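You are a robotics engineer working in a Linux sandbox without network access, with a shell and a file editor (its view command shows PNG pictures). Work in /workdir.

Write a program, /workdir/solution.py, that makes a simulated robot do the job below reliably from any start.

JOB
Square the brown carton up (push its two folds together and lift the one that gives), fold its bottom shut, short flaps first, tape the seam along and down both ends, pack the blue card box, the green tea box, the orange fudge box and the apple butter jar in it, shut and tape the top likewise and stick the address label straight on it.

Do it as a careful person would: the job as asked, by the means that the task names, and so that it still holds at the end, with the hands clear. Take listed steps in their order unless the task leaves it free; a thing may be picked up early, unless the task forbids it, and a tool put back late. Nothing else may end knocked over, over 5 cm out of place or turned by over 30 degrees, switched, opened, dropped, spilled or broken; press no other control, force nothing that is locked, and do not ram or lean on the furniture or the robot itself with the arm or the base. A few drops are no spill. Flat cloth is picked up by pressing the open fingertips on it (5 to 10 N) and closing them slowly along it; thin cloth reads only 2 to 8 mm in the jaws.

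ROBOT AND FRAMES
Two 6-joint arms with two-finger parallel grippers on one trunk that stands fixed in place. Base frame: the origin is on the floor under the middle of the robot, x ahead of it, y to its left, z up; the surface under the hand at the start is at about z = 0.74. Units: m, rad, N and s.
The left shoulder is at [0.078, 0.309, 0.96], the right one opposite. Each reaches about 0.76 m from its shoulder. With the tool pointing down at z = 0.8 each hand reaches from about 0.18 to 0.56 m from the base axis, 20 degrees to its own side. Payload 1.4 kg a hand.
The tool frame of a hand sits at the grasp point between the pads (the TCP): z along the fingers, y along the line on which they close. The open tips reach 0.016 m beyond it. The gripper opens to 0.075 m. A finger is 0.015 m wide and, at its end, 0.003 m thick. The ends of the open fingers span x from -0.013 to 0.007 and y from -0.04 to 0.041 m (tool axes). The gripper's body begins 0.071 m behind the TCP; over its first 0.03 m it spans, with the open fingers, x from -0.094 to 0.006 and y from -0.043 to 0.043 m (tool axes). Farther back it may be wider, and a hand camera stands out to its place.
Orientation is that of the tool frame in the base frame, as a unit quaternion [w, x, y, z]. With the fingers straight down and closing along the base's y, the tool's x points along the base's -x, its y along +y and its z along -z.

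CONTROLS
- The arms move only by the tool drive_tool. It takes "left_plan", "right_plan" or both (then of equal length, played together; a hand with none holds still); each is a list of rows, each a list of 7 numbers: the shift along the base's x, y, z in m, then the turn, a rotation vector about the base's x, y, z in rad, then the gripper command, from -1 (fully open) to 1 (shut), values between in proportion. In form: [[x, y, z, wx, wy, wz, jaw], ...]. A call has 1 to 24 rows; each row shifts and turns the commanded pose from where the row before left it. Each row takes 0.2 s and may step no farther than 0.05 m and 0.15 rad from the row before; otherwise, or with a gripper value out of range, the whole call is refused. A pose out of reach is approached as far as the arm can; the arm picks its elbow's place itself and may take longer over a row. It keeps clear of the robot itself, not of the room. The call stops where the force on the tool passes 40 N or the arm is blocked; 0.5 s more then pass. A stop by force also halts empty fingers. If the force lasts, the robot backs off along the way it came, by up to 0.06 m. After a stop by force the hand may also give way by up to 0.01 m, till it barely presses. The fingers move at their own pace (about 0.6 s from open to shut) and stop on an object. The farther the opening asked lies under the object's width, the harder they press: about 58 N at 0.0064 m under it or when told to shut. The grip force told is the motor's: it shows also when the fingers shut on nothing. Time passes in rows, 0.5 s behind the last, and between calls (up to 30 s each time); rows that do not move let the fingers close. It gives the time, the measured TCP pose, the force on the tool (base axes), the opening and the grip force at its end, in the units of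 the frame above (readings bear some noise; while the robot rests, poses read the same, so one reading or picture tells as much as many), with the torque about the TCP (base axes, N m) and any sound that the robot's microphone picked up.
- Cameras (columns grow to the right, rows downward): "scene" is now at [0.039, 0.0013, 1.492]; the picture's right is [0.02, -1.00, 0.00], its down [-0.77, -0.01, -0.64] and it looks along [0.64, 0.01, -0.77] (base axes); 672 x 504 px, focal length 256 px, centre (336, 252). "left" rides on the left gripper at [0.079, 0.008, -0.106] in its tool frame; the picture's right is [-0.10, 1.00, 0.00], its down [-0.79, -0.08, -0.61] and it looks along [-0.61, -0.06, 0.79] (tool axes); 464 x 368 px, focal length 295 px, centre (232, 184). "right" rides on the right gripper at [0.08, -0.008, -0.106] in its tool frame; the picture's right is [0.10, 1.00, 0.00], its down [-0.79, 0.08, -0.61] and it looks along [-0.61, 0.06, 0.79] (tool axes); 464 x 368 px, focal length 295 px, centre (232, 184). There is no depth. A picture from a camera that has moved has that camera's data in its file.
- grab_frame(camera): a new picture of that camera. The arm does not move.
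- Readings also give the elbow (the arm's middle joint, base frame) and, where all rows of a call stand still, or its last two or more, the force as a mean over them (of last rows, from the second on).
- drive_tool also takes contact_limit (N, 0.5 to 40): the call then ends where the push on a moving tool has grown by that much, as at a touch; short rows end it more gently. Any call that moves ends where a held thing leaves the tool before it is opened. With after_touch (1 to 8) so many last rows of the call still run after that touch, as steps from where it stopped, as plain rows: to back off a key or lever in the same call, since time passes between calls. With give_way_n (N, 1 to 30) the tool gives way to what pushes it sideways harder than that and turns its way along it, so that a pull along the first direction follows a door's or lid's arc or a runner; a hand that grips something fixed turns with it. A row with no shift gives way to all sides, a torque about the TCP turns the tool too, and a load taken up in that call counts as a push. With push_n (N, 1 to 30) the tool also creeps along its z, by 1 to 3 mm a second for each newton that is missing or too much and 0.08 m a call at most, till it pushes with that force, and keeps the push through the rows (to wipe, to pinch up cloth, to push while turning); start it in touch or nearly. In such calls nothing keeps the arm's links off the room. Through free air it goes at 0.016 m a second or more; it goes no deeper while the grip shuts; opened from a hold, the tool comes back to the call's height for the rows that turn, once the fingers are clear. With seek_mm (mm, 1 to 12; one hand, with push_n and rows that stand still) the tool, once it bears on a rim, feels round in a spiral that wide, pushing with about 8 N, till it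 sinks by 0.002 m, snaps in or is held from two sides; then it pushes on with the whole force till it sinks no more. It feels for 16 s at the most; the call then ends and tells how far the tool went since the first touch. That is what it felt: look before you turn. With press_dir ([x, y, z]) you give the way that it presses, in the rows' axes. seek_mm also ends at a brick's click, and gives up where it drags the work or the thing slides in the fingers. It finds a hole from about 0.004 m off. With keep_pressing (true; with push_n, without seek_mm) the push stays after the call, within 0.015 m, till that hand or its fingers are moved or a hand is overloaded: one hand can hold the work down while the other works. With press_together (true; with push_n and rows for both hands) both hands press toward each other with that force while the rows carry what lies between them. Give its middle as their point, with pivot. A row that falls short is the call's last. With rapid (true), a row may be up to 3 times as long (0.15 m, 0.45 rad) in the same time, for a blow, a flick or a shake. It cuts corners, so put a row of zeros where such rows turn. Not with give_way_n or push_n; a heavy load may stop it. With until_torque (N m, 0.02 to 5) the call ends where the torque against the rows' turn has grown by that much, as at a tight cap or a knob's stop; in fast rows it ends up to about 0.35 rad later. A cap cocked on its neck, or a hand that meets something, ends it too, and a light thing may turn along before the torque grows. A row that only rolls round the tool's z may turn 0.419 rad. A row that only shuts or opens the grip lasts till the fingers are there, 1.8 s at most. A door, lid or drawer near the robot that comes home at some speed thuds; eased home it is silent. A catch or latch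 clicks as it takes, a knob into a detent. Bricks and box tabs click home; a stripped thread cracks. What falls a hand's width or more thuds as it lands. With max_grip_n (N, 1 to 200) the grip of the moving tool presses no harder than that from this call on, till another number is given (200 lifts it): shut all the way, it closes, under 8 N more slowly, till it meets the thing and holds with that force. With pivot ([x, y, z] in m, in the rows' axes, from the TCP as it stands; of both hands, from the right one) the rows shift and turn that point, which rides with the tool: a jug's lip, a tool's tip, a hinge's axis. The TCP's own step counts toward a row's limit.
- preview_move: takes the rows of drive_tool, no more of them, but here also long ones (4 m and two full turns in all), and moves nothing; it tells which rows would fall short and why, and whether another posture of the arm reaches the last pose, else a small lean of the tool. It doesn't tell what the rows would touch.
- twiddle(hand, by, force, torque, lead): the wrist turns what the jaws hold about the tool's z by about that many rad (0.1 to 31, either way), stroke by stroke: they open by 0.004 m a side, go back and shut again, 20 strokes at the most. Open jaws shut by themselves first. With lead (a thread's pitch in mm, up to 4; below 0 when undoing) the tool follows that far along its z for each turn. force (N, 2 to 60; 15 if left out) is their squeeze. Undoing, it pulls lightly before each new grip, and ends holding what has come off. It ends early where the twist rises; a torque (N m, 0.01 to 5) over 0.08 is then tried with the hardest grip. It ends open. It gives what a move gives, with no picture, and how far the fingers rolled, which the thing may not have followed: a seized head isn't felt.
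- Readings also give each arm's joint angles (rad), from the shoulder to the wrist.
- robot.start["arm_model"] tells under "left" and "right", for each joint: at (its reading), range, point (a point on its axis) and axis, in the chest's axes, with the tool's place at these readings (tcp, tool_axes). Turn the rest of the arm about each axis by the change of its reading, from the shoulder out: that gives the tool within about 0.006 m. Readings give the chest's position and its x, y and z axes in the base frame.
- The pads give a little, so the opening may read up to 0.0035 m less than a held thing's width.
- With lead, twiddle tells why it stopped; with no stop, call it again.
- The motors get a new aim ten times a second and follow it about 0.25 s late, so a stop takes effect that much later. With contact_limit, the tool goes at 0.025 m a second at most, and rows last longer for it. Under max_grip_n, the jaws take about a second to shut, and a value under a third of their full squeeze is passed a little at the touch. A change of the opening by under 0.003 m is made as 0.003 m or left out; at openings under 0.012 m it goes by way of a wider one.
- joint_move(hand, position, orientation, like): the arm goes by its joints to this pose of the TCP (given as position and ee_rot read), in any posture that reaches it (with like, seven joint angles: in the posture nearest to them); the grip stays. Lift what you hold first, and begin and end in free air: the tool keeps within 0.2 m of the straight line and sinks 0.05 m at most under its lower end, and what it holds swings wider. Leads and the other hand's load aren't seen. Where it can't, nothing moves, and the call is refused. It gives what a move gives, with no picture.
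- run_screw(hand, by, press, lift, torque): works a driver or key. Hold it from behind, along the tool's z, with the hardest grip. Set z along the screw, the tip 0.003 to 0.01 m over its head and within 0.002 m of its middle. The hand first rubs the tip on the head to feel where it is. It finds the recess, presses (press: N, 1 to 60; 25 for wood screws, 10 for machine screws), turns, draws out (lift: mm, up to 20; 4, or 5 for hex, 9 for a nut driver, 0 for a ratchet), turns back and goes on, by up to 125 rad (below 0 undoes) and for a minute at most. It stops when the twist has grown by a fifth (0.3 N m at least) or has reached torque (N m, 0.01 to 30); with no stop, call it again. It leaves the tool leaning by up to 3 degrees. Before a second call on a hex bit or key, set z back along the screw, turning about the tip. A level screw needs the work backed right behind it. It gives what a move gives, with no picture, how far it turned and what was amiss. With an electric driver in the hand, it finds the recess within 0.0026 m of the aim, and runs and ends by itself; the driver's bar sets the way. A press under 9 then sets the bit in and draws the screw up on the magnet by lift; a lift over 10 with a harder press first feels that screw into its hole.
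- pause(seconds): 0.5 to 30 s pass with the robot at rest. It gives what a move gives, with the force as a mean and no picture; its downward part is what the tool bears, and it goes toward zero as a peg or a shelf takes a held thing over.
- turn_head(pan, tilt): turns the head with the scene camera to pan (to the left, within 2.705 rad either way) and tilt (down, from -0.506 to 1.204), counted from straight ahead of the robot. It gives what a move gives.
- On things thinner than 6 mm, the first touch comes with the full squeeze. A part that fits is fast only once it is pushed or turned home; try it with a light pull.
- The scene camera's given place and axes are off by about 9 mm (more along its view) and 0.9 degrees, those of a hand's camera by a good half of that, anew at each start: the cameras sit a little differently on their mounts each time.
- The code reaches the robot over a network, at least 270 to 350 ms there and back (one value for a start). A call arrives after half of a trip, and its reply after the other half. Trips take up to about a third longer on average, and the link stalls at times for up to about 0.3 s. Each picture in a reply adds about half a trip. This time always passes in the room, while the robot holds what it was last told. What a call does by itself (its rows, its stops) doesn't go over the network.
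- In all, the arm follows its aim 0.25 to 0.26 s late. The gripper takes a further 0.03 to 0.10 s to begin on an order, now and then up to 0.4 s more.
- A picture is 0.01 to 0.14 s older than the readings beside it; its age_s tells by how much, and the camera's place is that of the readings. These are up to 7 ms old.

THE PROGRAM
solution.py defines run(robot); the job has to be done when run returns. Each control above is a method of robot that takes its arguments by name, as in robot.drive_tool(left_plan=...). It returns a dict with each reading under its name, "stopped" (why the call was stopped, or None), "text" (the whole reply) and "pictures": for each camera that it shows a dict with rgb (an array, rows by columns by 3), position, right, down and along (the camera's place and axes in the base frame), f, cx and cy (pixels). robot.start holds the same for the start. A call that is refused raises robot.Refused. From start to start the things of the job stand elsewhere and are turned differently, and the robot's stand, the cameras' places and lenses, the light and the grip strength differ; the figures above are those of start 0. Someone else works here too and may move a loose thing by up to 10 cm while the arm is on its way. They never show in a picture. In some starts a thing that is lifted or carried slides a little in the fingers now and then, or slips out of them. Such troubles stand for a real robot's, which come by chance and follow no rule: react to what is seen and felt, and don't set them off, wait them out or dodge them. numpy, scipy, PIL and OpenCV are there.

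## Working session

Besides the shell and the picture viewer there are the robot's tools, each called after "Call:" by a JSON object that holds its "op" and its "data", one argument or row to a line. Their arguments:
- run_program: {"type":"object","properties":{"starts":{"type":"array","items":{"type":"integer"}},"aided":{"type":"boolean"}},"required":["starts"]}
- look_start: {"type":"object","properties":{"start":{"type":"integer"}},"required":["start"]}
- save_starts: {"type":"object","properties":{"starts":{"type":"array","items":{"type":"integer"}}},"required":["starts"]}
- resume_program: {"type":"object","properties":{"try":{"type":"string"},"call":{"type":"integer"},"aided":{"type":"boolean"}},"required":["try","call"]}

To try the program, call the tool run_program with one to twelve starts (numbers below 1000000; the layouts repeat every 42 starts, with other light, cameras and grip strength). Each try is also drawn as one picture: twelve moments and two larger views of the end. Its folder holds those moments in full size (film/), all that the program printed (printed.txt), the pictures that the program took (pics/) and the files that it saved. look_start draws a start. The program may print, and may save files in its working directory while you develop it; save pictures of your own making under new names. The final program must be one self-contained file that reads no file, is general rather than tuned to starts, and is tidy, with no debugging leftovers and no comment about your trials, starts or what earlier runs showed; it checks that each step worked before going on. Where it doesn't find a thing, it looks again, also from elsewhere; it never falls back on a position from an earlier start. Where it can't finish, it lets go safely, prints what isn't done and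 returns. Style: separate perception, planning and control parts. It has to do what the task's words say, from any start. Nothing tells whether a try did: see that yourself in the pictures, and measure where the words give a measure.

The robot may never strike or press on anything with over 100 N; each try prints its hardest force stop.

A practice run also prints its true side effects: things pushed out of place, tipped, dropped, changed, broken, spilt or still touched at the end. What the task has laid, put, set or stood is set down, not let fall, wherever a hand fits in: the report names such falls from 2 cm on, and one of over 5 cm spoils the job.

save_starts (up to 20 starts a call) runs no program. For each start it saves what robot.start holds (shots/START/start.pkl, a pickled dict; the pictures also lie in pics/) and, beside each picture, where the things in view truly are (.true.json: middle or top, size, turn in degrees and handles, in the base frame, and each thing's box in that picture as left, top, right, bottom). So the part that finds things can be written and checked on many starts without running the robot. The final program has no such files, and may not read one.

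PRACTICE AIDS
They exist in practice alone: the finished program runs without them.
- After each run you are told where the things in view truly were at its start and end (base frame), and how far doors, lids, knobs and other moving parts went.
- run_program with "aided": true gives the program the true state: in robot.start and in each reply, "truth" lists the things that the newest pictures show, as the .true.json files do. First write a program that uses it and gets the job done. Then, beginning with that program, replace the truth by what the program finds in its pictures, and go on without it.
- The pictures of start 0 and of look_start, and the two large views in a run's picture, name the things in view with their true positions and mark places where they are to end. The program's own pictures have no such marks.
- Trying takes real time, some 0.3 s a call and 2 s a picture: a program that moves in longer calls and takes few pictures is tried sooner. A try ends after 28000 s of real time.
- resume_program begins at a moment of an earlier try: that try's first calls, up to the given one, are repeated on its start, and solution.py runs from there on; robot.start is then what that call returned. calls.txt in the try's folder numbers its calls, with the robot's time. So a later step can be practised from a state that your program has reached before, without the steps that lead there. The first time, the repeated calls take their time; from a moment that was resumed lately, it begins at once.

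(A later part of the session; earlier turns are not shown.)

```bash
cd /workdir && cat src/50_planning.py; grep -n "^def \|^class " src/60_scripts.py
```

```text
# ======================================================================================
# Planning: paths, reach and clearance
# ======================================================================================

@dataclass
class Path:
    """Course of one spot of a hand, with the tool's axes, the opening and the push at each key.

    Arrays with one more leading axis hold variants of the same course.
    """
    arm: Arm
    points: np.ndarray
    turns: np.ndarray
    gaps: np.ndarray = 0.0
    pushes: np.ndarray = (0, 0, 0)
    spot: np.ndarray = tuple(TIP)
    held: np.ndarray = None             # points, in the tool frame, of what the hand holds

    def __post_init__(self):
        self.spot = np.asarray(self.spot, float)
        shape = np.broadcast_shapes((1,), np.shape(self.points)[:-1], np.shape(self.turns)[:-2],
                                    np.shape(self.gaps), np.shape(self.pushes)[:-1])
        for name, tail in (('points', (3,)), ('turns', (3, 3)), ('gaps', ()), ('pushes', (3,))):
            setattr(self, name, np.broadcast_to(np.asarray(getattr(self, name), float), shape + tail))

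    def __len__(self):
        return len(self.points)

    def __getitem__(self, keys):
        return replace(self, points=self.points[keys], turns=self.turns[keys],
                       gaps=self.gaps[keys], pushes=self.pushes[keys])

    def __add__(self, later):
        """This course and then a later one, both told by the later one's spot."""
        first = replace(self, points=self.tcp() + self.turns @ later.spot)
        return replace(later, **{name: np.concatenate([getattr(first, name), getattr(later, name)])
                                 for name in ('points', 'turns', 'gaps', 'pushes')})

    def tcp(self):
        return self.points - self.turns @ self.spot

    def shifted(self, shift, **changes):
        return replace(self, points=self.points + shift, **changes)

    def within(self, frame):
        """The course, told in a frame or in one frame for each key, in the base frame."""
        return replace(self, points=frame.place(self.points), turns=frame.axes @ self.turns,
                       pushes=turned(frame.axes, self.pushes))

    def joints(self):
        return self.arm.solve(self.tcp(), self.turns)

    def aims(self):
        """Joint angles to command so that the soft joints give the pushes, and their margin."""
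        joints, margin = self.joints()
        if self.pushes.any():
            joints = joints + turned(self.arm.jacobian(joints, self.spot), self.pushes) / Arm.STIFFNESS
            margin = np.minimum(margin, np.minimum(joints - Arm.LOW, Arm.HIGH - joints).min(-1))
        return joints, margin

    def steps(self, step):
        """How many rows each leg between two keys needs."""
        return np.ceil(np.max([length(np.diff(self.points, axis=0)) / step,
                               length(turn_between(self.turns[:-1], self.turns[1:])) / min(0.13, 8 * step),
                               length(np.diff(self.pushes, axis=0)) / 2.5,
                               np.ones(len(self) - 1)], 0) - 1e-6).astype(int)

    def divided(self, counts):
        """The course after its first key, with each leg cut into so many equal parts."""
        leg = np.repeat(np.arange(len(counts)), counts)
        part = np.concatenate([np.arange(1, n + 1) / n for n in counts])[:, None]
        swing = turn_between(self.turns[leg], self.turns[leg + 1]) * part

        def between(values):
            return values[leg] + (values[leg + 1] - values[leg]) * part
        return replace(self, points=between(self.points), turns=turn_of(swing) @ self.turns[leg],
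                       gaps=between(self.gaps[:, None])[:, 0], pushes=between(self.pushes))

    def swept(self):
        """Balls (x, y, z, radius) that the arm fills along the course."""
        centres, radii = self.arm.balls(self.joints()[0], self.gaps.max(), self.held)
        return np.c_[centres.reshape(-1, 3), np.tile(radii, len(self))]


@dataclass
class Room:
    """What an arm has to keep clear of. Finger ends and held things may meet the touched boxes."""
    boxes: list
    touched: list
    balls: list = ()                    # of the other arm: a radius and a tree of centres for each size

    MARGIN, SELF_MARGIN = 0.03, 0.016   # what is liked, and what the robot keeps between its arms

    def holding(self, *boxes):
        return replace(self, boxes=[*self.boxes, *boxes])

    def touching(self, *boxes):
        return replace(self, touched=[*self.touched, *boxes])

    def solid(self):
        return replace(self.holding(*self.touched), touched=[])

    def beside(self, *paths):
        """The room with the other arm on the given paths."""
        balls = np.vstack([np.empty((0, 4))] + [path.swept() for path in paths])
        sizes = np.ceil(balls[:, 3] / 0.0045) * 0.0045
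        return replace(self, balls=[(balls[sizes == size, 3].max(), cKDTree(balls[sizes == size, :3]))
                                    for size in np.unique(sizes)])

    def space(self, points):
        """How far points stay from what may not be touched."""
        return np.min([box.distance(points) for box in (PLATFORM, *self.boxes)], 0)

    def clearance(self, arm, joints, gap=0.0, held=None, aims=None):
        centres, radii = arm.balls(joints, gap, held)
        shy = np.ones(len(radii), bool)
        shy[:FINGER_BALLS] = shy[len(HAND):-len(Arm.RADII)] = False
        least = arm.leeway(joints if aims is None else aims, gap, held)
        for boxes, some in ((self.boxes, slice(None)), (self.touched, shy)):
            for box in boxes:
                least = np.minimum(least, (box.distance(centres[..., some, :]) - radii[some]).min(-1))
        for radius, tree in self.balls:
            apart = tree.query(centres, distance_upper_bound=radius + 0.09)[0] - radii - radius
            least = np.minimum(least, apart.min(-1) - self.SELF_MARGIN - LEFT.caution - RIGHT.caution)
        return least

    def route(self, arm, start, goal, gap, held):
        """Postures, ending with the goal, between which the arm can go straight in joint space."""
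        weights = V(0.4, 0.4, 0.3, 0.22, 0.18, 0.12)
        ends = np.array([start, goal])
        at_ends = self.clearance(arm, ends, gap, held) - 0.002

        def apart(first, second):
            return length((first - second) * weights)

        def free(first, second, widening):
            first, second = np.broadcast_arrays(np.atleast_2d(first), np.atleast_2d(second))
            parts = np.linspace(0, 1, int(apart(first, second).max() / 0.02) + 3)[:, None]
            postures = first[:, None] + (second - first)[:, None] * parts
            wanted = np.minimum(self.MARGIN, (at_ends + widening * apart(postures[..., None, :], ends)).min(-1))
            return (self.clearance(arm, postures, gap, held) >= wanted).all(-1)

        if free(start, goal, 0.15)[0]:
            return [goal]
        random = np.random.default_rng(0)
        for widening, spread in itertools.product((0.15, 0.06, 0.01), (0.25, 0.45, 0.7, 0.35)):
            vias = start + (goal - start) * random.uniform(-0.2, 1.2, (160, 1)).clip(0, 1)
            vias = vias + spread * (random.normal(size=(160, 6)) - V(0, 0.6, 0.3, 0, 0, 0))
            vias = vias.clip(Arm.LOW + (0.1, 0.5, 0.5, 0.1, 0.4, 0.1), Arm.HIGH - (0.1, 0.1, 0.3, 0.1, 0.4, 0.1))
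            vias = vias[(arm.solve(*arm.chain(vias)[:2])[1] > 0.05)
                        & (self.clearance(arm, vias, gap, held) > self.MARGIN)][:60]
            if not len(vias):
                continue
            first, last = vias[free(start, vias, widening)], vias[free(goal, vias, widening)]
            ways = apart(start, first)[:, None] + apart(first[:, None], last) + apart(last, goal)
            i, j = np.unravel_index(np.argsort(ways, None)[:60], ways.shape)
            for k in np.flatnonzero(free(first[i], last[j], widening))[:1] if len(i) else ():
                return [first[i[k]], last[j[k]], goal]
        raise Setback(f'the {arm.name} arm finds no free way')


@dataclass
class Plan:
    """The paths of a step, what they cost, and the points through which its things are moved."""
    paths: list = field(default_factory=list)
    cost: float = 0.0
    moved: list = field(default_factory=list)

    def __iter__(self):
        return iter(self.paths)

    def __add__(self, other):
        return Plan(self.paths + other.paths, self.cost + other.cost, self.moved + other.moved)

    def swept(self):
        """Balls (x, y, z, radius) that arms and things fill in this step."""
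        return np.vstack([path.swept() for path in self.paths]
                         + [np.c_[points.reshape(-1, 3), np.zeros(points.size // 3)] for points in self.moved])


def choices(*values):
    """Every combination of the values given, as columns that broadcast against a path's keys."""
    return np.array(list(itertools.product(*values)), float).T[..., None]


def tightness(clearance):
    return np.where(clearance > 0, 6 * np.maximum(1 - clearance / Room.MARGIN, 0) ** 2, np.inf)


def choose(costs, *phases):
    """The variant that is best in reach, clearance and its own cost over phases of room and path."""
    arm = phases[0][1].arm
    margin = np.min([path.aims()[1].min(-1) for _, path in phases], 0)
    costs = np.ravel(costs) + 4 * np.maximum(1 - margin / 0.25, 0) ** 2
    order = [i for i in np.argsort(costs) if margin[i] > 0.02]
    choice, lowest = None, np.inf
    for some in (order[i:i + 12] for i in range(0, len(order), 12)):
        if costs[some[0]] >= lowest - 0.1:
            break
        clear = np.min([room.clearance(arm, path[some].joints()[0], path.gaps.max(), path.held,
                                       path[some].aims()[0]).min(-1) for room, path in phases], 0)
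        total = costs[some] + tightness(clear)
        if total.min() < lowest:
            choice, lowest = some[total.argmin()], total.min()
    if choice is None:
        raise Setback(f'the {arm.name} hand has no {"room" if order else "reach"} for the move')
    return Plan([path[choice] for _, path in phases], lowest)


def sweep(room, points):
    """The plan of moving a thing through the given points."""
    cost = float(tightness(room.space(points).min() - Carton.CARD))      # flat card may lie between the points
    if cost == np.inf:
        raise Setback('there is no room to move the thing')
    return Plan([], cost, [points])


def sliding(room, thing, frames):
    """The plan of sliding a thing through frames. At either end it may be close to something."""
    points = frames.place(thing.frame.local(thing.points())[:, None])
    space = room.space(points).min(0)
    if space.min() < min(space[0], space[-1], 0.01) - 0.002:
        raise Setback(f'there is no room to slide the {thing.name}')
    return Plan(moved=[points])


def cheapest(options, planner, compare=10):
    """The best option and its plan among the first few, by their own costs, that can be planned."""
    plans, trouble = [], Setback('there is no place for the move')
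    for cost, option in sorted(options, key=lambda pair: pair[0]):
        try:
            plans.append((option, planner(option) + Plan(cost=cost)))
        except Setback as setback:
            trouble = setback
        if len(plans) == compare:
            break
    if not plans:
        raise trouble
    return min(plans, key=lambda pair: pair[1].cost)


def is_feasible(planner, *arguments):
    try:
        planner(*arguments)
    except Setback:
        return False
    return True


def by_either_hand(planner):
    return cheapest([(0, arm) for arm in ARMS], planner)[1]


8:def posture(arm, joints):
12:def showing_postures(arm, view, room):
25:def plan_retreat(here, room):
37:def tilted(lean, left=0.0, roll=0.0):
42:def downward(force):
46:def plan_peek(point, room):
54:def plan_push(leaflet, distance, room):
68:def plan_drag(flat, target, room):
93:def plan_squaring(flat, room, most=137):
127:def plan_raising(tube, target, room, first=28):
167:def plan_ends(frames, room, rise=0.05):
187:def plan_shifting(carton, target, room):
197:def plan_tumble(carton, tube, room):
211:def flap_keys(outward, rest, angles, lever, along, clear=0.005, force=1.0):
229:def steadied(carton):
233:def plan_steadying(carton, target, room):
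259:def plan_short_flaps(carton, room, *beside):
292:def plan_near_flap(carton, room, *beside):
313:def plan_long_flaps(carton, room, *beside):
332:def plan_holding(carton, room):
344:def in_hand(thing, grasp):
349:def grasping(arm, frame, grasp, gap, *rises):
354:def plan_gun_lift(gun, room):
362:def plan_gun_slide(gun, target, room):
374:def plan_gun_pull(gun, room):
386:def plan_taping(carton, grasp, room):
422:def good_grasp(good, spin, lean, left=0.0, deepest=0.022):
429:def with_held(plan, good):
437:def plan_move(arm, good, target, room):
458:def packing_grasp(good, spin):
463:def plan_stowing(good, carton, room):
478:def plan_packing(good, carton, room):
487:def plan_labelling(feeder, carton, room):
513:def plan_dabs(spots, room):
522:def plan_smoothing(label, carton, room):
```

```bash
cd /workdir && grep -n -i "short\|self\|robot it" runs/117_start315/calls.txt | head -20; tail -5 runs/117_start315/calls.txt | cut -c1-300
```

```text
618 1509.4 s drive_tool
619 1510.5 s drive_tool
620 1513.6 s drive_tool
621 1519.4 s drive_tool
622 1524.4 s drive_tool
```

```bash
cd /workdir && sed -n 1,53p src/60_scripts.py; sed -n 420,486p src/60_scripts.py; cat src/70_control.py
```

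```text
# ======================================================================================
# Planning: the moves of each step
# ======================================================================================

UNKNOWN_ROOM = Room([BASE.box((0.1, -1, 0), (1.2, 1, 0.83)), BASE.box((0.56, -0.6, 0), (1.2, 0.1, 1.02))], [])


def posture(arm, joints):
    return Path(arm, *arm.chain(joints)[:2], spot=NIL)


def showing_postures(arm, view, room):
    """Postures in which the shut fingers' tip is seen, clear of the arm, against a plain ground."""
    random = np.random.default_rng(0)
    tips = random.uniform((0.24, -0.2, 0.86), (0.52, 0.42, 1.0), (12000, 3)) * (1, arm.side, 1) + (0, -0.1, 0)
    turns = Rotation.random(len(tips), random).as_matrix()
    joints, margin = arm.solve(tips - turns @ TIP, turns)
    fine = (margin > 0.15) & (turns[:, 2, 2] < 0) & view.plain()[view.pixels(tips)]
    joints, rays = joints[fine], (view.origin - tips[fine]) / length(view.origin - tips[fine])[:, None]
    centres, radii = arm.balls(joints)
    apart = length(np.cross(centres - tips[fine, None], rays[:, None])) - radii
    return joints[(apart[:, FINGER_BALLS:].min(1) > 0.022) & (room.clearance(arm, joints) > 0.04)]


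def plan_retreat(here, room):
    """A short, straight way into the open that comes no nearer to anything."""
    back, up, near, distance = choices((0, 0.5, 1), (0.2, 1), (0, 0.5), (0.06, 0.11, 0.16))
    ways = vectors(-near, 0, up) - back[..., None] * here.turns[0][:, 2]
    path = here.shifted(ways * (distance * np.linspace(0, 1, 6) / length(ways))[..., None])
    joints, margin = path.joints()
    clear = room.solid().clearance(here.arm, joints, here.gaps[0], here.held)
    costs = (0.04 * distance[:, 0] + 2 * (clear[:, 0] - clear.min(1)) + np.maximum(0.05 - clear[:, -1], 0)
             + 0.002 * np.abs(back - up + near)[:, 0] + np.maximum(0.03 - margin[:, 1:].min(1), 0))
    return path[costs.argmin(), -1:]


def tilted(lean, left=0.0, roll=0.0):
    """Tool axes: straight down, rolled, then tilted to point to the left and away from the robot."""
    return Ry(-lean) @ Rx(left) @ Rz(roll) @ DOWN


def downward(force):
    return vectors(0, 0, -np.asarray(force))


def plan_peek(point, room):
    """The right hand's camera looks steeply down at a point, past the fingers."""
    camera, sight = V(0.08, -0.008, -0.106), V(-0.385, 0.04, 0.922)
    turns = tilted(*choices((-20, 0, 20, 40), (-20, 0, 20), range(-90, 91, 45)))
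    return choose(12 * (1 + (turns @ sight)[..., 2]),
                  (room, Path(RIGHT, point, turns, OPEN, spot=camera + 0.34 * sight)))




def good_grasp(good, spin, lean, left=0.0, deepest=0.022):
    depth = (max(min(good.size[2] - 0.004, deepest), good.LEAST_DEPTH)
             - 0.03 * np.abs(sind(left)) * (good.size[2] < 0.03))
    turn = Rz(spin) @ tilted(lean, left)
    return Frame(vectors(0, 0, good.size[2] - depth) - turn @ TIP, turn)


def with_held(plan, good):
    """The plan of taking a good and carrying it, with the good in the hand on its middle paths."""
    take = plan.paths[0]
    held = Frame(take.tcp()[-1], take.turns[-1]).local(good.points(0.03))
    plan.paths[1:-1] = [replace(path, held=held) for path in plan.paths[1:-1]]
    return plan


def plan_move(arm, good, target, room):
    """Take a good across its width and set it down elsewhere. Jaws that come askew turn it square."""
    leans = (0, 15, 30, 45, 55, -15, -30, -45)
    skews = [[0], [0]] if isinstance(good, Jar) else [(0, -18, 18), (0, -8, 8)]
    spin, lean, askew, left = choices(good.SPINS, leans, *skews)
    meeting, grasp = good_grasp(good, spin + askew, lean, left), good_grasp(good, spin, lean, left)
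    gap = min(OPEN, good.width + 0.024)
    plan = choose((lean / 30) ** 2 + (askew / 12) ** 2 + (left / 6) ** 2,
                  (room, grasping(arm, good.frame, meeting, gap, 0.07, 0)),
                  (room, grasping(arm, good.frame, meeting, 0, 0.07)),
                  (room, grasping(arm, target.frame, grasp, 0, 0.07, 0)),
                  (room, grasping(arm, target.frame, grasp, gap, 0, 0.07)))
    return with_held(plan, good) + sweep(room, target.points())


# The goods go into two stacks, which leave room for the right short flap to be bent inward. For each: how far
# beyond the seam its middle is, how far it juts out to the left of the hand, how that leans, and what it lies on.
STOWAGE = {'blue card box': (0.04, 0, 20, None), 'green tea box': (-0.032, 0.012, 0, None),
           'orange fudge box': (-0.032, 0.016, 0, 'green tea box'), 'apple butter jar': (0.042, 0, 16, 'blue card box')}


def packing_grasp(good, spin):
    grasp = good_grasp(good, spin, 0, deepest=0.014)
    return Frame(grasp.at(-STOWAGE[good.name][1], 0, 0), grasp.axes)


def plan_stowing(good, carton, room):
    """The right hand, which fits the carton only lengthwise, enters at the middle and goes over to a wall."""
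    across, jut, lean, under = STOWAGE[good.name]
    floor = 0.008 + sum(below.size[2] for below in GOODS if below.name == under) + good.width / 2 * sind(lean)
    over = Carton.WALL + Carton.FLAP + 0.025 - floor
    more, = choices((0, 6, 12, 18))

    def phase(gap, shares, rises):
        leans = lean * np.interp(rises, (0.07, over), (1, 0.4)) + more * ramp(rises, 0.03, over)
        frames = carton.frame.child(vectors(across * shares, 0.01 + jut, floor + rises), Ry(-leans) @ Rz(-90))
        return room, grasping(RIGHT, frames, packing_grasp(good, 0), gap, 0)
    return choose((more / 12) ** 2, phase(0, V(0.3, 0.4, 1, 1), V(over, 0.07, 0.03, 0)),
                  phase(good.width + 0.01, V(1, 1, 0.4, 0.3) - V(0, 0.01, 0, 0) * lean, V(0, 0.025, 0.07, over)))


def plan_packing(good, carton, room):
    """Take a good from the table and stow it."""
    spin, = choices(good.SPINS)
    grasp, outside = packing_grasp(good, spin), room.holding(*carton.boxes())
    plan = choose(0 * spin, (outside, grasping(RIGHT, good.frame, grasp, min(OPEN, good.width + 0.024), 0.07, 0)),
                  (outside, grasping(RIGHT, good.frame, grasp, 0, 0.07)))
    return with_held(plan + plan_stowing(good, carton, room), good)


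# ======================================================================================
# Control
# ======================================================================================

class Driver:
    """Moves the arms along paths. A push is made by aiming beyond the place with the soft joints."""

    def __init__(self, robot):
        self.robot = robot
        self.reading = dict(robot.start)
        self.heard = Counter()
        self.aim = {arm: self.read_pose(arm) for arm in ARMS}       # what the robot has last been told
        self.key = {arm: Path(arm, self.where(arm), self.pose(arm).axes, self.gap(arm)) for arm in ARMS}
        self.bias, self.give = dict.fromkeys(ARMS, NIL), dict.fromkeys(ARMS, NIL)
        self.load = dict.fromkeys(ARMS)         # weight and its centre in the tool frame
        self.bracing = None                     # the arm that takes up the other's push, till the next move

    def joints(self, arm):
        return np.array(self.reading[f'{arm.name}_joint angles'])[[0, 1, 3, 4, 5, 6]]

    def pose(self, arm):
        return Frame(*arm.chain(self.joints(arm))[:2])

    def read_pose(self, arm):
        """The pose as the robot reckons it, in which its rows count."""
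        w, x, y, z = self.reading[f'{arm.name}_ee_rot']
        return Frame(V(*self.reading[f'{arm.name}_position']), Rotation.from_quat([x, y, z, w]).as_matrix())

    def gap(self, arm):
        return self.reading[f'{arm.name}_finger_gap']

    def is_parked(self, arm):
        return np.abs(self.joints(arm) - Arm.PARKED).max() < 0.15

    def where(self, arm, spot=TIP):
        return self.pose(arm).place(spot)

    def here(self, arm):
        """The hand's measured pose as a path of one key."""
        key, pose = self.key[arm], self.pose(arm)
        return replace(key, points=pose.place(key.spot), turns=pose.axes, pushes=NIL)

    def error(self, arm):
        """From where the hand's spot is to where it should be."""
        key = self.key[arm]
        return key.points[0] - self.where(arm, key.spot)

    def restart(self, arm):
        """Go on from where the hand is."""
        self.key[arm], self.bias[arm], self.give[arm] = self.here(arm), NIL, NIL

    def call(self, name, **arguments):
        try:
            reply = getattr(self.robot, name)(**arguments)
        except self.robot.Refused as refusal:
            raise Setback(f'{name} was refused: {refusal}') from None
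        self.reading.update(reply)
        self.heard.update((reply.get('heard') or '').split(', '))
        return reply

    def pause(self, seconds):
        self.call('pause', seconds=seconds)

    def command(self, paths, **options):
        """Send the keys of the paths, which are close together, as rows."""
        if self.bracing and all(path.arm is not self.bracing for path in paths):
            paths = [*paths, self.key[self.bracing][[0] * len(paths[0])]]
        courses, self.bracing = {}, None
        for path in paths:
            arm = path.arm
            joints = replace(path, pushes=path.pushes + self.bias[arm]).aims()[0]
            if self.load[arm]:
                weight, centre = self.load[arm]
                joints = joints + weight * arm.jacobian(path.joints()[0], centre)[..., 2] / Arm.STIFFNESS
            tcp, turns = arm.ideal(joints.clip(Arm.LOW + (0.02, 0.02, 0.4, 0.02, 0.1, 0.02), Arm.HIGH - 0.02))[:2]
            courses[arm] = (Path(arm, self.aim[arm].origin, self.aim[arm].axes, path.gaps[0], spot=NIL)
                            + Path(arm, tcp, turns, path.gaps, spot=NIL))
        counts = np.max([course.steps(0.048) for course in courses.values()], 0)
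        courses = {arm: course[:1] + course.divided(counts) for arm, course in courses.items()}
        for first in range(0, counts.sum(), 24):
            plans = {}
            for arm, course in courses.items():
                part = course[first:first + 25]
                plans[f'{arm.name}_plan'] = np.c_[np.diff(part.points, axis=0),
                                                  turn_between(part.turns[:-1], part.turns[1:]),
                                                  np.clip(1 - 2 * part.gaps[1:] / OPEN, -1, 1)].tolist()
            reply = self.call('drive_tool', **plans, **options)
            if reply['stopped']:
                for arm in ARMS:
                    self.aim[arm] = self.read_pose(arm)
                    self.restart(arm)
                raise Setback(reply['stopped'])
            short = re.findall(r'(\w+) hand out of reach.*?row (\d+).*?short by ([\d.]+) m and ([\d.]+) rad',
                               reply['text'])
            for arm, course in courses.items():
                self.note_aim(arm, course[first:first + 25], short)
            if short:
                raise Shortfall(short[0][0])
        for path in paths:
            self.key[path.arm] = path[-1:].shifted(-self.give[path.arm])

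    def note_aim(self, arm, rows, short):
        """The robot's aim stays where the rows got to; a row that falls short is the last, and is gone only in part."""
        if short:
            rows = rows[:int(short[0][1]) + 1]
            self.restart(arm)
        shift, turn = rows.points[-2] - rows.points[-1], turn_between(rows.turns[-1], rows.turns[-2])
        lacking = max([0, *(min(max(float(metres) / (length(shift) + 1e-3), float(angle) / (length(turn) + 0.05)), 1)
                            for name, _, metres, angle in short if name == arm.name)])
        self.aim[arm] = Frame(rows.points[-1] + lacking * shift, turn_of(lacking * turn) @ rows.turns[-1])

    def follow(self, *paths, step=0.02, every=200, steer=(), press=(), guard=None, until=None):
        """Go along the paths together, looking at the readings after every so many rows.

        Arms in steer are brought back to their paths. Arms in press are steered across their push
        and go along it as far as it takes to keep it up. A lag over guard is a setback, and the
        sound named in until ends the move.
        """
        courses = [self.key[path.arm] + path for path in paths]
        if any(course[1:].joints()[1].min() < -0.02 for course in courses):
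            raise Setback('the move is out of reach')
        counts = np.max([course.steps(step) for course in courses], 0)
        courses = [course.divided(counts) for course in courses]
        for first in range(0, counts.sum(), every):
            for course in courses:
                self.swing_bias(course.arm, course.pushes[first])
            self.command([course[first:first + every].shifted(self.give[course.arm]) for course in courses])
            for path in paths:
                if guard and length(self.error(path.arm)) > guard:
                    raise Setback(f'the {path.arm.name} hand met something')
                if path.arm in steer or path.arm in press:
                    self.correct(path.arm, path.arm in press)
            if until in self.heard:
                break

    def bear(self, path, guard=0.025, keep=0.6):
        """Push a stiff crease along a path, and wait where it lags. The other hand takes up the push.

        Of what had to be added to the push at one key, only a share is kept for the next.
        """
        arm, holder = path.arm, other(path.arm)
        course = self.key[arm] + path
        course = course.divided(course.steps(0.012))
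        self.felt(holder)
        held = self.key[holder].shifted(-self.error(holder) * (1, 1, 0))
        share = 0.8 * (length(held.pushes[0]) > 1 or 0.001 < self.gap(holder) < 0.01)
        for key in (course[i:i + 1] for i in range(len(course))):
            self.swing_bias(arm, key.pushes[0])
            self.bias[arm] = keep * self.bias[arm]
            for _ in range(4):
                back = share * (key.pushes + self.bias[arm]) * (1, 1, 0)
                self.command([key, replace(held, pushes=held.pushes - back)])
                self.bracing, self.key[holder], lag = holder, held, length(self.error(arm))
                self.correct(arm)
                self.correct(holder, pressing=True)
                self.give[holder] = NIL
                if lag < 0.009:
                    break
            if lag > guard:
                raise Setback(f'the {arm.name} hand met something')

    def swing_bias(self, arm, push):
        """What a push has lacked turns along with it."""
        before = self.key[arm].pushes[0]
        if min(length(before), length(push)) > 1 and before @ push > 0:
            self.bias[arm] = turn_of(np.cross(before, push) / length(before) / length(push)) @ self.bias[arm]

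    def correct(self, arm, pressing=False):
        key, error = self.key[arm], self.error(arm)
        directions = np.eye(3)
        self.give[arm] = NIL
        if pressing and length(key.pushes[0]) > 1:
            normal, *across = np.linalg.svd(key.pushes)[2]
            directions = np.array(across)
            self.bias[arm] = self.bias[arm] - normal * (self.bias[arm] @ normal)
            self.give[arm] = -normal * np.clip(error @ normal, -0.025, 0.025)
        jacobian = arm.jacobian(self.joints(arm), key.spot) @ directions.T
        softness = jacobian.T @ (jacobian / Arm.STIFFNESS[:, None])
        bias = self.bias[arm] + 0.6 * np.linalg.solve(softness, directions @ error) @ directions
        self.bias[arm] = bias * min(1, (4 if pressing else 7) / max(length(bias), 1e-9))

    def felt(self, arm):
        """How far off its path a pressing hand has met the surface; it goes on from there."""
        give, self.give[arm] = self.give[arm], NIL
        self.key[arm] = self.key[arm].shifted(give)
        return give

    def settle(self, *arms, within=0.0015, tries=5):
        """Work off what friction leaves between free hands and their places."""
        for _ in range(tries):
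            off = [arm for arm in arms if length(self.error(arm)) > within]
            if not off:
                break
            for arm in off:
                self.correct(arm)
            self.command([self.key[arm] for arm in off])

    def relax(self, *arms):
        """Stop pushing and stay where the hands are."""
        for arm in arms:
            self.bias[arm] = self.give[arm] = NIL
            self.key[arm] = replace(self.here(arm), pushes=self.key[arm].pushes)
        self.follow(*[self.here(arm) for arm in arms])

    def unload(self, arm):
        self.load[arm], self.key[arm] = None, replace(self.key[arm], held=None)

    def grip(self, arm, gap, force=200):
        """Move the fingers alone and tell the opening that they come to."""
        self.key[arm] = replace(self.key[arm], gaps=gap)
        jaw = float(np.clip(1 - 2 * gap / OPEN, -1, 1))
        self.call('drive_tool', **{f'{arm.name}_plan': [[0] * 6 + [jaw]]}, max_grip_n=force)
        return self.gap(arm)

    def travel(self, path, room):
        """Go through free air to the first key of a path."""
        arm, goal = path.arm, replace(path[:1], pushes=NIL)
        room = room.solid().beside(self.here(other(arm)))
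        gap = max(goal.gaps[0], self.gap(arm)) if goal.held is None else self.gap(arm)
        postures = [self.joints(arm), *room.route(arm, self.joints(arm), goal.joints()[0][0], gap, goal.held)]
        stride = 0.11 if goal.held is None else 0.07
        joints = np.concatenate([[*np.linspace(a, b, int(np.abs(b - a).max() / stride) + 2)[1:], b]
                                 for a, b in zip(postures, postures[1:])])
        tcp, turns = arm.chain(joints)[:2]
        clear = np.r_[room.clearance(arm, joints[:-1], gap) > 0.025, True]
        gaps = np.where(clear.cumsum() > 0, goal.gaps[0], self.key[arm].gaps[0])    # the jaws wait till they are clear
        self.bias[arm] = self.give[arm] = NIL
        self.command([replace(goal, points=tcp + turns @ goal.spot, turns=turns, gaps=gaps)])
        pose, aim = self.read_pose(arm), self.aim[arm]
        off, skew = pose.origin - aim.origin, turn_between(aim.axes, pose.axes)
        if goal.held is None and length(off) < 0.04:
            share = 0.9 if length(off) > 0.008 or length(skew) > 0.06 else 0.3
            self.aim[arm] = Frame(aim.origin + share * off, turn_of(share * skew) @ aim.axes)
```

```bash
cd /workdir && sed -n 1,297p src/30_things.py | sed -n '1,60p;150,297p'; cat src/hook.py | head -80; cat build.py; cat e_job.py
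```

```text
# ======================================================================================
# Things
# ======================================================================================

def disc(radius, *heights):
    angles = np.arange(0, 360, 22.5)
    return np.vstack([vectors(radius * cosd(angles), radius * sind(angles), z) for z in heights])


@dataclass(frozen=True)
class Thing:
    """Something that stands on the table: boxes give its bulk, hulls its outline in a picture."""
    x: float
    y: float
    yaw: float

    @property
    def frame(self):
        return Frame.level(self.x, self.y, self.yaw)

    def boxes(self):
        raise NotImplementedError

    def hulls(self):
        return [box.corners() for box in self.boxes()]

    def holes(self):
        return []

    def points(self, spacing=0.04):
        return np.vstack([box.points(spacing) for box in self.boxes()])

    def apart(self, other):
        return np.hypot(self.x - other.x, self.y - other.y)

    def is_near(self, other, distance, angle):
        return self.apart(other) < distance and abs(self.yaw - other.yaw) < angle

    def moved_to(self, other):
        return replace(self, x=other.x, y=other.y, yaw=other.yaw)

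    def toward(self, other, shares):
        """Frames on the way to the place of another."""
        return Frame.level(self.x + (other.x - self.x) * shares, self.y + (other.y - self.y) * shares,
                           self.yaw + (other.yaw - self.yaw) * shares)


@dataclass(frozen=True)
class Table(Thing):
    """Its frame lies in the middle of the near edge."""
    DEPTH, WIDTH = 0.65, 1.2

    def boxes(self):
        return [self.frame.box((0, -self.WIDTH / 2, -0.03), (self.DEPTH, self.WIDTH / 2, 0))]

    def hulls(self):
        return [self.boxes()[0].corners()[1::2]]

    def inset(self, points):
        """How far points lie within the edges."""
    def fallen(self):
        return FallenJar(**vars(self))


class FallenJar(Good):
    """The jar when it may lie any way round. It is as wide as it is high, and is handled like a cube."""
    SPINS, LEAST_DEPTH = range(0, 360, 90), 0.03

    def hulls(self):
        across = disc(self.width / 2, -self.width / 2, self.width / 2)
        return [self.frame.child(self.width / 2 * UP, Ry(90)).place(across)]


GOODS = [Good(0, 0, 0, 'blue card box', (0.09, 0.058, 0.02), (-0.33, -0.55), (0.5, 0.3)),
         Good(0, 0, 0, 'green tea box', (0.1, 0.052, 0.038), (-0.42, 0.46), (0.5, 0.22)),
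         Good(0, 0, 0, 'orange fudge box', (0.075, 0.048, 0.03), (0.62, 0.8), (0.4, 0.5)),
         Jar(0, 0, 0, 'apple butter jar', (0.048, 0.048, 0.048), (0.17, 0.63), (0.27, 0.4))]


@dataclass(frozen=True)
class Gun(Thing):
    """The tape gun on its side; its frame lies under the roller, with x from handle to roller."""
    name, width = 'tape gun', 0.022     # as its handle reads in the jaws
    ROLL = V(-0.105, 0.06, 0)
    MIDDLE = 0.029                      # height of the tape's and the handle's middle
    WEIGHT, CENTRE = 4.5, V(-0.155, 0.05, MIDDLE)

    def recentred(self, yaw):
        """The gun as if it had turned from the given yaw about its middle, not about the roller."""
        x, y, _ = (Rz(yaw) - Rz(self.yaw)) @ self.CENTRE
        return replace(self, x=self.x + x, y=self.y + y)

    def handle(self):
        return self.frame.box((-0.292, 0.02, 0.013), (-0.165, 0.045, 0.045))

    def boxes(self):
        return [self.handle(), self.frame.box((-0.12, -0.013, 0), (0.013, 0.035, 0.056)),
                *[self.frame.child(self.ROLL, Rz(yaw)).box((-0.054, -0.03, 0), (0.054, 0.03, 0.058))
                  for yaw in (0, 60, 120)]]

    def hulls(self):
        """Only the red parts: handle and hub."""
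        return [self.handle().corners(), self.frame.place(self.ROLL + disc(0.038, 0.056))]


@dataclass(frozen=True)
class HeldGun:
    """The gun in a hand, and how it has slid and tipped from the grasp that was meant."""
    hand: Frame
    meant: Frame
    slid: float = 0.0
    tipped: float = 0.0

    @property
    def grasp(self):
        """The tool's frame in the gun's."""
        return Frame(self.meant.origin - V(self.slid, 0, 0), Ry(-self.tipped) @ self.meant.axes)

    def hulls(self):
        """Handle, roll, plate, and the tape from the roll to the roller."""
        roller, roll = disc(0.013, 0.005, 0.053), Gun.ROLL + disc(0.053, 0.005, 0.053)
        plate = np.vstack([disc(0.013, 0), Gun.ROLL + disc(0.03, 0)])
        parts = Gun(0, 0, 0).handle().corners() - TABLE_Z * UP, roll, plate, np.vstack([roller, roll[3::16]])
        return [self.hand.place(self.grasp.local(part)) for part in parts]

    def holes(self):
        return []


@dataclass(frozen=True)
class Carton(Thing):
    """The carton, lying on a long wall or standing on one end, with its frame on the table.

    The lead end faces the robot or is up. Flap angles count inward from straight on; those of the
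    lead end are, as it stands, the near, right, far and left flap's.
    """
    standing: bool = False
    shear: float = 2.0                  # angle between the walls: 0 flat, 90 square
    near: float = 0.0
    right: float = 0.0
    far: float = 0.0
    left: float = 0.0
    tail_shut: bool = False

    name = 'carton'
    LONG, WIDE, WALL, FLAP, CARD = 0.2234, 0.1634, 0.101, 0.08, 0.0035

    @property
    def rim(self):
        """Frame in the middle of the upper flaps' hinges, as the carton stands."""
        return self.frame.child(V(0, 0, self.WALL + (0.002 if self.tail_shut else self.FLAP + 0.001)))

    def panels(self):
        """The four corners of each wall, then of each lead flap, then of each open tail flap."""
        slant = self.WIDE * V(sind(self.shear), -cosd(self.shear), 0)
        first = V(0, self.LONG / 2, 0) - (slant / 2 if self.standing else 0)
        ring = first + np.array([NIL, V(0, -self.LONG, 0), V(0, -self.LONG, 0) + slant, slant])
        start, end = ring, np.roll(ring, -1, 0)
        inward = np.cross(UP, end - start) / length(end - start)[:, None]
        angles = V(self.near, self.right, self.far, self.left)[:, None]
        sunk = V(0, 0.004, 0, 0.004)[:, None] * UP
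        reach = self.FLAP * (cosd(angles) * UP + sind(angles) * inward)

        def strip(low, high):
            return np.stack([start + low, end + low, end + high, start + high], 1)
        quads = [strip(-self.WALL * UP, NIL), strip(-sunk, reach - sunk)]
        if not self.tail_shut:
            quads.append(strip(-self.WALL * UP, sunk - (self.WALL + self.FLAP) * UP))
        if self.standing:
            return self.rim.place(np.concatenate(quads))
        return self.frame.child(V(-self.WALL / 2, 0, self.CARD), Ry(-90)).place(np.concatenate(quads))

    def mouth(self):
        """The outer corners of the lead flaps."""
        return self.panels()[4:8, 2:].reshape(-1, 3)

    def hulls(self):
        panels = self.panels()
        return [*panels, panels[:4, 0] if self.tail_shut else panels[8:, 2]]

    def boxes(self):
        boxes = []
        for a, b, _, d in self.panels():
            u, v = (b - a) / length(b - a), (d - a) / length(d - a)
            boxes.append(Box((b + d) / 2, np.c_[u, v, np.cross(u, v)],
                             V(length(b - a), length(d - a), self.CARD) / 2))
        return boxes


@dataclass
class Scene:
    """What is known to be where."""
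    table: Table
    leaflet: Leaflet
    brown_print: np.ndarray             # points of the leaflet that could be taken for the carton
    feeder: Feeder = None
    gun: Gun = None
    carton: Carton = None
    goods: dict = field(default_factory=dict)

    def things(self, *without):
        things = [self.leaflet, self.feeder, self.gun, self.carton, *self.goods.values()]
        return [thing for thing in things if thing and not any(thing is out for out in without)]

    def room(self, *without):
        return Room([box for thing in self.things(*without) for box in thing.boxes()], self.table.boxes())


def wrapped(degrees, period=360):
    return (degrees + period / 2) % period - period / 2


import pickle,base64,zlib,time,io,traceback
np.set_printoptions(precision=1,suppress=True,linewidth=200)
CHECK=None; STOP=None; ORACLE=True; TRIES=1; TILT=''; PEEK=''; FINE=''; FIX=''
class Dev:
    def __init__(s,robot):
        s.robot=robot; s.start=robot.start; s.Refused=robot.Refused; s.n=CHECK[1] if CHECK else 0; s.log=[]; s.calls=[]; s.last=dict(robot.start); s.truth={}; s.note=''; s.checks={}; s.job=None
    def __getattr__(s,name):
        def f(**k):
            r=getattr(s.robot,name)(**k); s.n+=1; s.last.update(r)
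            if 'out of reach' in r.get('text',''): print([l[:400] for l in r['text'].split('\n') if 'reach' in l])
            if r.get('truth'): s.truth={t['name']:t for t in r['truth']}
            s.calls.append((s.n,name,{a:b for a,b in r.items() if a not in('pictures','truth','text')},s.note))
            if name=='grab_frame':
                d={a:b for a,b in s.last.items() if a not in('pictures','arm_model','text')}; p=dict(r['pictures'][k['camera']])
                p['rgb']=cv2.imencode('.png',p['rgb'])[1]; d.update(pic=p,camera=k['camera'],n=s.n,note=s.note)
                if s.job: d['state']=dumps(dict(scene=s.job.eye.scene,unknowns=s.job.eye.calibration.unknowns,errors=[a.errors for a in ARMS],key=s.job.driver.key))
                s.log.append(d)
            return r
        return f
    def save(s):
        pickle.dump(s.log,open('log.pkl','wb')); pickle.dump(s.calls,open('calls.pkl','wb')); pickle.dump(s.checks,open('checks.pkl','wb'))
def dumps(obj):
    class P(pickle.Pickler):
        def persistent_id(s,o):
            if isinstance(o,Arm): return o.name.upper()
            if isinstance(o,Dev): return 'ROBOT'
            if isinstance(o,type) and globals().get(o.__name__) is o and o.__module__==Arm.__module__: return o.__name__
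    f=io.BytesIO(); P(f).dump(obj); return zlib.compress(f.getvalue())
def loads(blob):
    class U(pickle.Unpickler):
        def persistent_load(s,k): return globals()[k]
    return U(io.BytesIO(zlib.decompress(blob))).load()
def true_carton(T,like):
    sides=['back','right','front','left'] if like.tail_shut else ['front','right','back','left']; lead,tail=('top','bottom') if like.tail_shut else ('bottom','top')
    now=lambda k:T.get('brown carton '+k,{}).get('now'); ch={}
    if now('left wall') is not None: sh=now('left wall')
    elif now('back wall') is not None: sh=180-now('back wall')
    elif now('right wall') is not None: sh=now('right wall')
    else: sh=like.shear if not like.tail_shut else 90
    ch['shear']=180-sh if like.tail_shut else sh
    for k,s in zip(('near','right','far','left'),sides):
        if now(f'{s} {lead} flap') is not None: ch[k]=now(f'{s} {lead} flap')
    best=None
    for standing in(False,True):
        c=replace(like,standing=standing,**ch); o=replace(c,x=0,y=0,yaw=0); P=o.panels(); A=[];B=[]
        for i,s in enumerate(sides):
            hinge=P[4+i,:2].mean(0); wall=P[i]; ax=wall[3]-wall[0]; ax=ax/length(ax); top=wall[2:].mean(0)
            for k,p in((f'{s} {lead} flap',hinge),(f'{s} {tail} flap',top-ax*(.101-.004*(i%2))),(f'{s} wall',top-ax*.0505)):
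                t=T.get('brown carton '+k)
                if t: A.append(p); B.append(t['pivot'] if 'flap' in k else t['centre'])
        w=P[sides.index('front')]; ax=(w[3]-w[0])/length(w[3]-w[0]); mid=w[2:].mean(0)-ax*.0505; u=(w[1]-w[0])/length(w[1]-w[0]); I=T.get('brown carton inside')
        if 'brown carton' in T: A.append(mid); B.append(T['brown carton']['centre'])
        if len(A)<4 and I:
            p=mid+.0817*np.cross(ax,u)+.045*ax*(-1 if like.tail_shut else 1); yaw=like.yaw+wrapped(I['yaw']+90-like.yaw,180)
            for k in(-.1,.1): A.append(p+V(0,k,0)); B.append(I['top']+Rz(yaw)@V(0,k,0))
        elif len(A)==1:
            yaw=like.yaw+wrapped(T['brown carton']['yaw']+90-like.yaw,180); A=[mid+V(0,k,0) for k in(-.1,.1)]; B=[B[0]+Rz(yaw)@V(0,k,0) for k in(-.1,.1)]
        if len(A)<2: return None,9
        A,B=np.array(A),np.array(B); r=least_squares(lambda q:(Frame.level(*q,0).place(A)-B).ravel(),[like.x,like.y,like.yaw],x_scale=[1,1,300]); e=np.abs(r.fun).max()
        if best is None or e<best[1]: best=replace(c,x=r.x[0],y=r.x[1],yaw=r.x[2]),e
        if standing and len(A)>3:
            R=Rotation.align_vectors(B-B.mean(0),A-A.mean(0))[0].as_matrix(); foot=B.mean(0)+R@(V(-.083,0,TABLE_Z)-A.mean(0)); global TILT
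            TILT='ypr %d,%d,%d'%tuple(Rotation.from_matrix(R).as_euler('ZYX',degrees=True))+' foot %d,%d,%d'%tuple((foot-TABLE_Z*UP)*1000)
    return best
def true_thing(T,like):
    if isinstance(like,Good) and like.name in T: t=T[like.name]; return replace(like,x=t['centre'][0],y=t['centre'][1],yaw=0 if isinstance(like,Jar) else t['yaw'])
    if isinstance(like,Gun) and 'red tape gun' in T: t=T['red tape gun']; c=V(*t['centre'])+Rz(t['yaw'])@V(.1405,-.0495,0); return Gun(c[0],c[1],t['yaw'])
    if isinstance(like,Feeder) and 'address label' in T: t=T['address label']; c=V(*t['centre'])+Rz(t['yaw']+90)@V(.026,0,0); return Feeder(c[0],c[1],t['yaw']+90)
def brief(c): return '%.0f %.0f %.0f'%(c.x*1000,c.y*1000,c.yaw)+(' %s s%.0f [%.0f %.0f %.0f %.0f]'%('up' if c.standing else 'ly',c.shear,c.near,c.right,c.far,c.left) if isinstance(c,Carton) else '')
def diff(a,b): return 'none' if a is None else '%.0f,%.0f,%.0f'%((a.x-b.x)*1000,(a.y-b.y)*1000,wrapped(a.yaw-b.yaw,180))
"""build.py [dev_file [RUN STEP] [NAME=value ..]] : solution.py = src parts (+ dev hook, + checkpoint of an earlier run)"""
import sys,glob,base64,pickle
code=''.join(open(f).read() for f in sorted(glob.glob('/workdir/src/[0-9]*.py')))
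open('/workdir/core.py','w').write(code+'\n\n'+open('/workdir/src/hook.py').read())
sets=[a for a in sys.argv[1:] if '=' in a]; args=[a for a in sys.argv[1:] if '=' not in a]
if args:
    code+='\n\n'+open('/workdir/src/hook.py').read()+open(args[0]).read()+'\n'+'\n'.join(sets)+'\n'
    if len(args)>1:
        d=sorted(glob.glob('/workdir/runs/%s*'%args[1]))[-1]; C=pickle.load(open(d+'/checks.pkl','rb'))
        name,=[k for k in C if k.startswith(args[2])]
        n,blob=C[name]; code+='\nCHECK=(%r,%d,%r)\n'%(name,n,base64.b64encode(blob).decode()); print('resume',d.split('/')[-1],'call',n,len(blob))
open('/workdir/solution.py','w').write(code); compile(code,'s','exec')
import builtins
def print(*a,**k):
    s=' '.join(map(str,a)); open('log.txt','a').write(s+'\n')
    if PEEK or FINE or s[0] not in ' #': builtins.print(*(['@%d'%ROBOT.n] if s[0] not in ' #' else []),s[:700])
class DevEye(Eye):
    def thing(s,thing,view=None):
        try: seen=Eye.thing(s,thing,view)
        except Setback: seen=None
        t=true_thing(ROBOT.truth,thing)
        if t and (seen is None or seen.apart(t)>.006 or abs(wrapped(seen.yaw-t.yaw,180))>4 and not isinstance(t,(Jar,FallenJar))): print(' ~',thing.name[:5],diff(seen,t))
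        if seen is None and not(ORACLE and t): raise Setback('not seen')
        return t if ORACLE and t else seen
    def carton(s,shapes,view=None,**free):
        try: seen=Eye.carton(s,shapes,view,**free)
        except Setback: seen=None
        t,e=true_carton(ROBOT.truth,replace(shapes[0],shear=seen.shear) if seen and free else shapes[0])
        if t: print(' C',brief(t),'res%.0f'%(e*1000) if e>.004 else '','~',diff(seen,t),'s%.0f'%seen.shear if seen and free else '')
        if seen is None and not(ORACLE and t): raise Setback('not seen')
        if ORACLE and t:
            like=seen if seen and seen.standing==t.standing else shapes[0]
            s.scene.carton=replace(like,x=t.x,y=t.y,yaw=t.yaw,standing=t.standing,shear=t.shear if free else like.shear)
        return s.scene.carton
    def confirm(s,thing,arm=None):
        try: off=Eye.confirm(s,thing,arm); moved=False
        except Setback: moved=True
        t,e=true_carton(ROBOT.truth,thing) if isinstance(thing,Carton) else (true_thing(ROBOT.truth,thing),0)
        if moved or t and t.apart(thing)>.006: print(' c',ROBOT.n,thing.name[:6],'MOVED' if moved else '',diff(t,thing),'res%.0f'%(e*1000) if e>.004 else '')
        if (moved if not(ORACLE and t) else t.apart(thing)>.014): raise Setback('moved')
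        if arm: print(' h',ROBOT.n,thing.name[:6],arm.name[0],'%.0f'%(off@s.driver.pose(arm).axes[:,1]*1000),'x%.0f'%(off@s.driver.pose(arm).axes[:,0]*1000))
        return off
    def gun_grasp(s,before):
        g=Eye.gun_grasp(s,before); print(' grasp',(g.origin-GUN_GRASP.origin)[0]*1000//1,np.degrees(turn_between(GUN_GRASP.axes,g.axes)[1])//1); return g
def peek(d,tag,arms):
    ROBOT.grab_frame(camera='scene'); S=ROBOT.job.scene; t,e=true_carton(ROBOT.truth,S.carton); W=S.carton.frame.axes
    o=' '.join(a.name[0]+str(np.int32(np.round(W.T@d.error(a)*1000))).replace(' ',',').replace(',,',',').replace(',,',',').replace('[,','[') for a in arms)
    print('  ',ROBOT.n,tag,o,(brief(t) if e<.012 else TILT) if t else '','res%.0f'%(e*1000) if t and .012>e>.004 else '',*extra(d),*[f'{k}x{n}' for k,n in d.heard.items() if k]); 
def extra(d):
    T=ROBOT.truth; S=ROBOT.job.scene; rim=S.carton.rim
    if d.load[RIGHT] and 'red tape gun' in T and d.key[RIGHT].spot[0]>.1:
        t=T['red tape gun']; G=d.pose(RIGHT).axes@GUN_GRASP.axes.T; v=V(*t['centre'])-t['handles'][0]; a=G@V(.0935,.017,0); G=turn_of(np.cross(a,v)/length(a)/length(v))@G
        c=true_carton(T,S.carton)[0]; rim=c.rim if c else rim; p=rim.local(V(*t['centre'])+G@V(.1405,-.0495,0))
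        yield 'roller %d,%d,%d'%tuple(p*1000)+' off %d,%d,%d'%tuple(1000*rim.axes.T@(rim.place(p)-d.where(RIGHT,d.key[RIGHT].spot)))
    if ROBOT.note.startswith('pack'):
        t=T.get(ROBOT.note[9:])
        if t: yield 'good %d,%d,%d'%tuple(1000*S.carton.frame.local(V(*t['centre'])))+' y%d t%d'%(wrapped(t['yaw']-S.carton.yaw-90,180),t['tilt'])
    if ROBOT.note.startswith('stick') and 'address label' in T:
        t=T['address label']; yield 'label %d,%d,%d'%tuple(1000*rim.local(V(*t['centre'])))+' y%d t%d'%(wrapped(t['yaw']-S.carton.yaw,180),t['tilt'])
def on(names): return any(ROBOT.note.startswith(k) for k in names.split(',') if k)
_follow,_command=Driver.follow,Driver.command
def follow(s,*paths,**k):
    import sys
    line=sys._getframe(1); s.inside=True
    try: _follow(s,*paths,**k)
    finally:
        s.inside=False
        if on(PEEK) and line.f_code.co_name!='relax': peek(s,([n for n,v in line.f_locals.items() if v is paths[0]]+['.'])[0],[p.arm for p in paths])
def command(s,paths,**k):
    _command(s,paths,**k)
    if on(FINE) and getattr(s,'inside',0): peek(s,'-',[p.arm for p in paths])
Driver.follow,Driver.command=follow,command
class DevJob(Job):
    def attempt(s,name,step):
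        if s.skip and name!=s.skip: return True
        s.skip=None; ROBOT.note=name; s.eye.latest=None; s.driver.reading.pop('pictures',0); s.driver.reading.pop('truth',0); s.driver.reading.pop('arm_model',0)
        ROBOT.checks[name]=(ROBOT.n,dumps((s,[a.errors for a in ARMS])))
        if name==STOP: raise KeyboardInterrupt
        print('#',name,ROBOT.n,'%.0fs'%ROBOT.last['time']); s.TRIES=TRIES
        return Job.attempt(s,name,step)
    def recover(s):
        if TRIES>1: Job.recover(s)
def run(robot):
    global ROBOT
    ROBOT=Dev(robot)
    if CHECK:
        job,errors=loads(base64.b64decode(CHECK[2])); job.skip=CHECK[0]
        for k,v in vars(DevJob(ROBOT)).items(): job.__dict__.setdefault(k,v)
        for k,v in vars(DevEye(job.driver)).items(): job.eye.__dict__.setdefault(k,v)
        job.driver.heard=Counter(); job.driver.__dict__.setdefault('bracing',None); ROBOT.job=job
        for a,e in zip(ARMS,errors): a.errors=e
        exec(FIX)
    else:
        job=DevJob(ROBOT); job.skip=None; job.eye=DevEye(job.driver)
    ROBOT.job=job
    try: job.run()
    except KeyboardInterrupt: pass
    except Exception: print(traceback.format_exc()[-900:])
    ROBOT.save()
```

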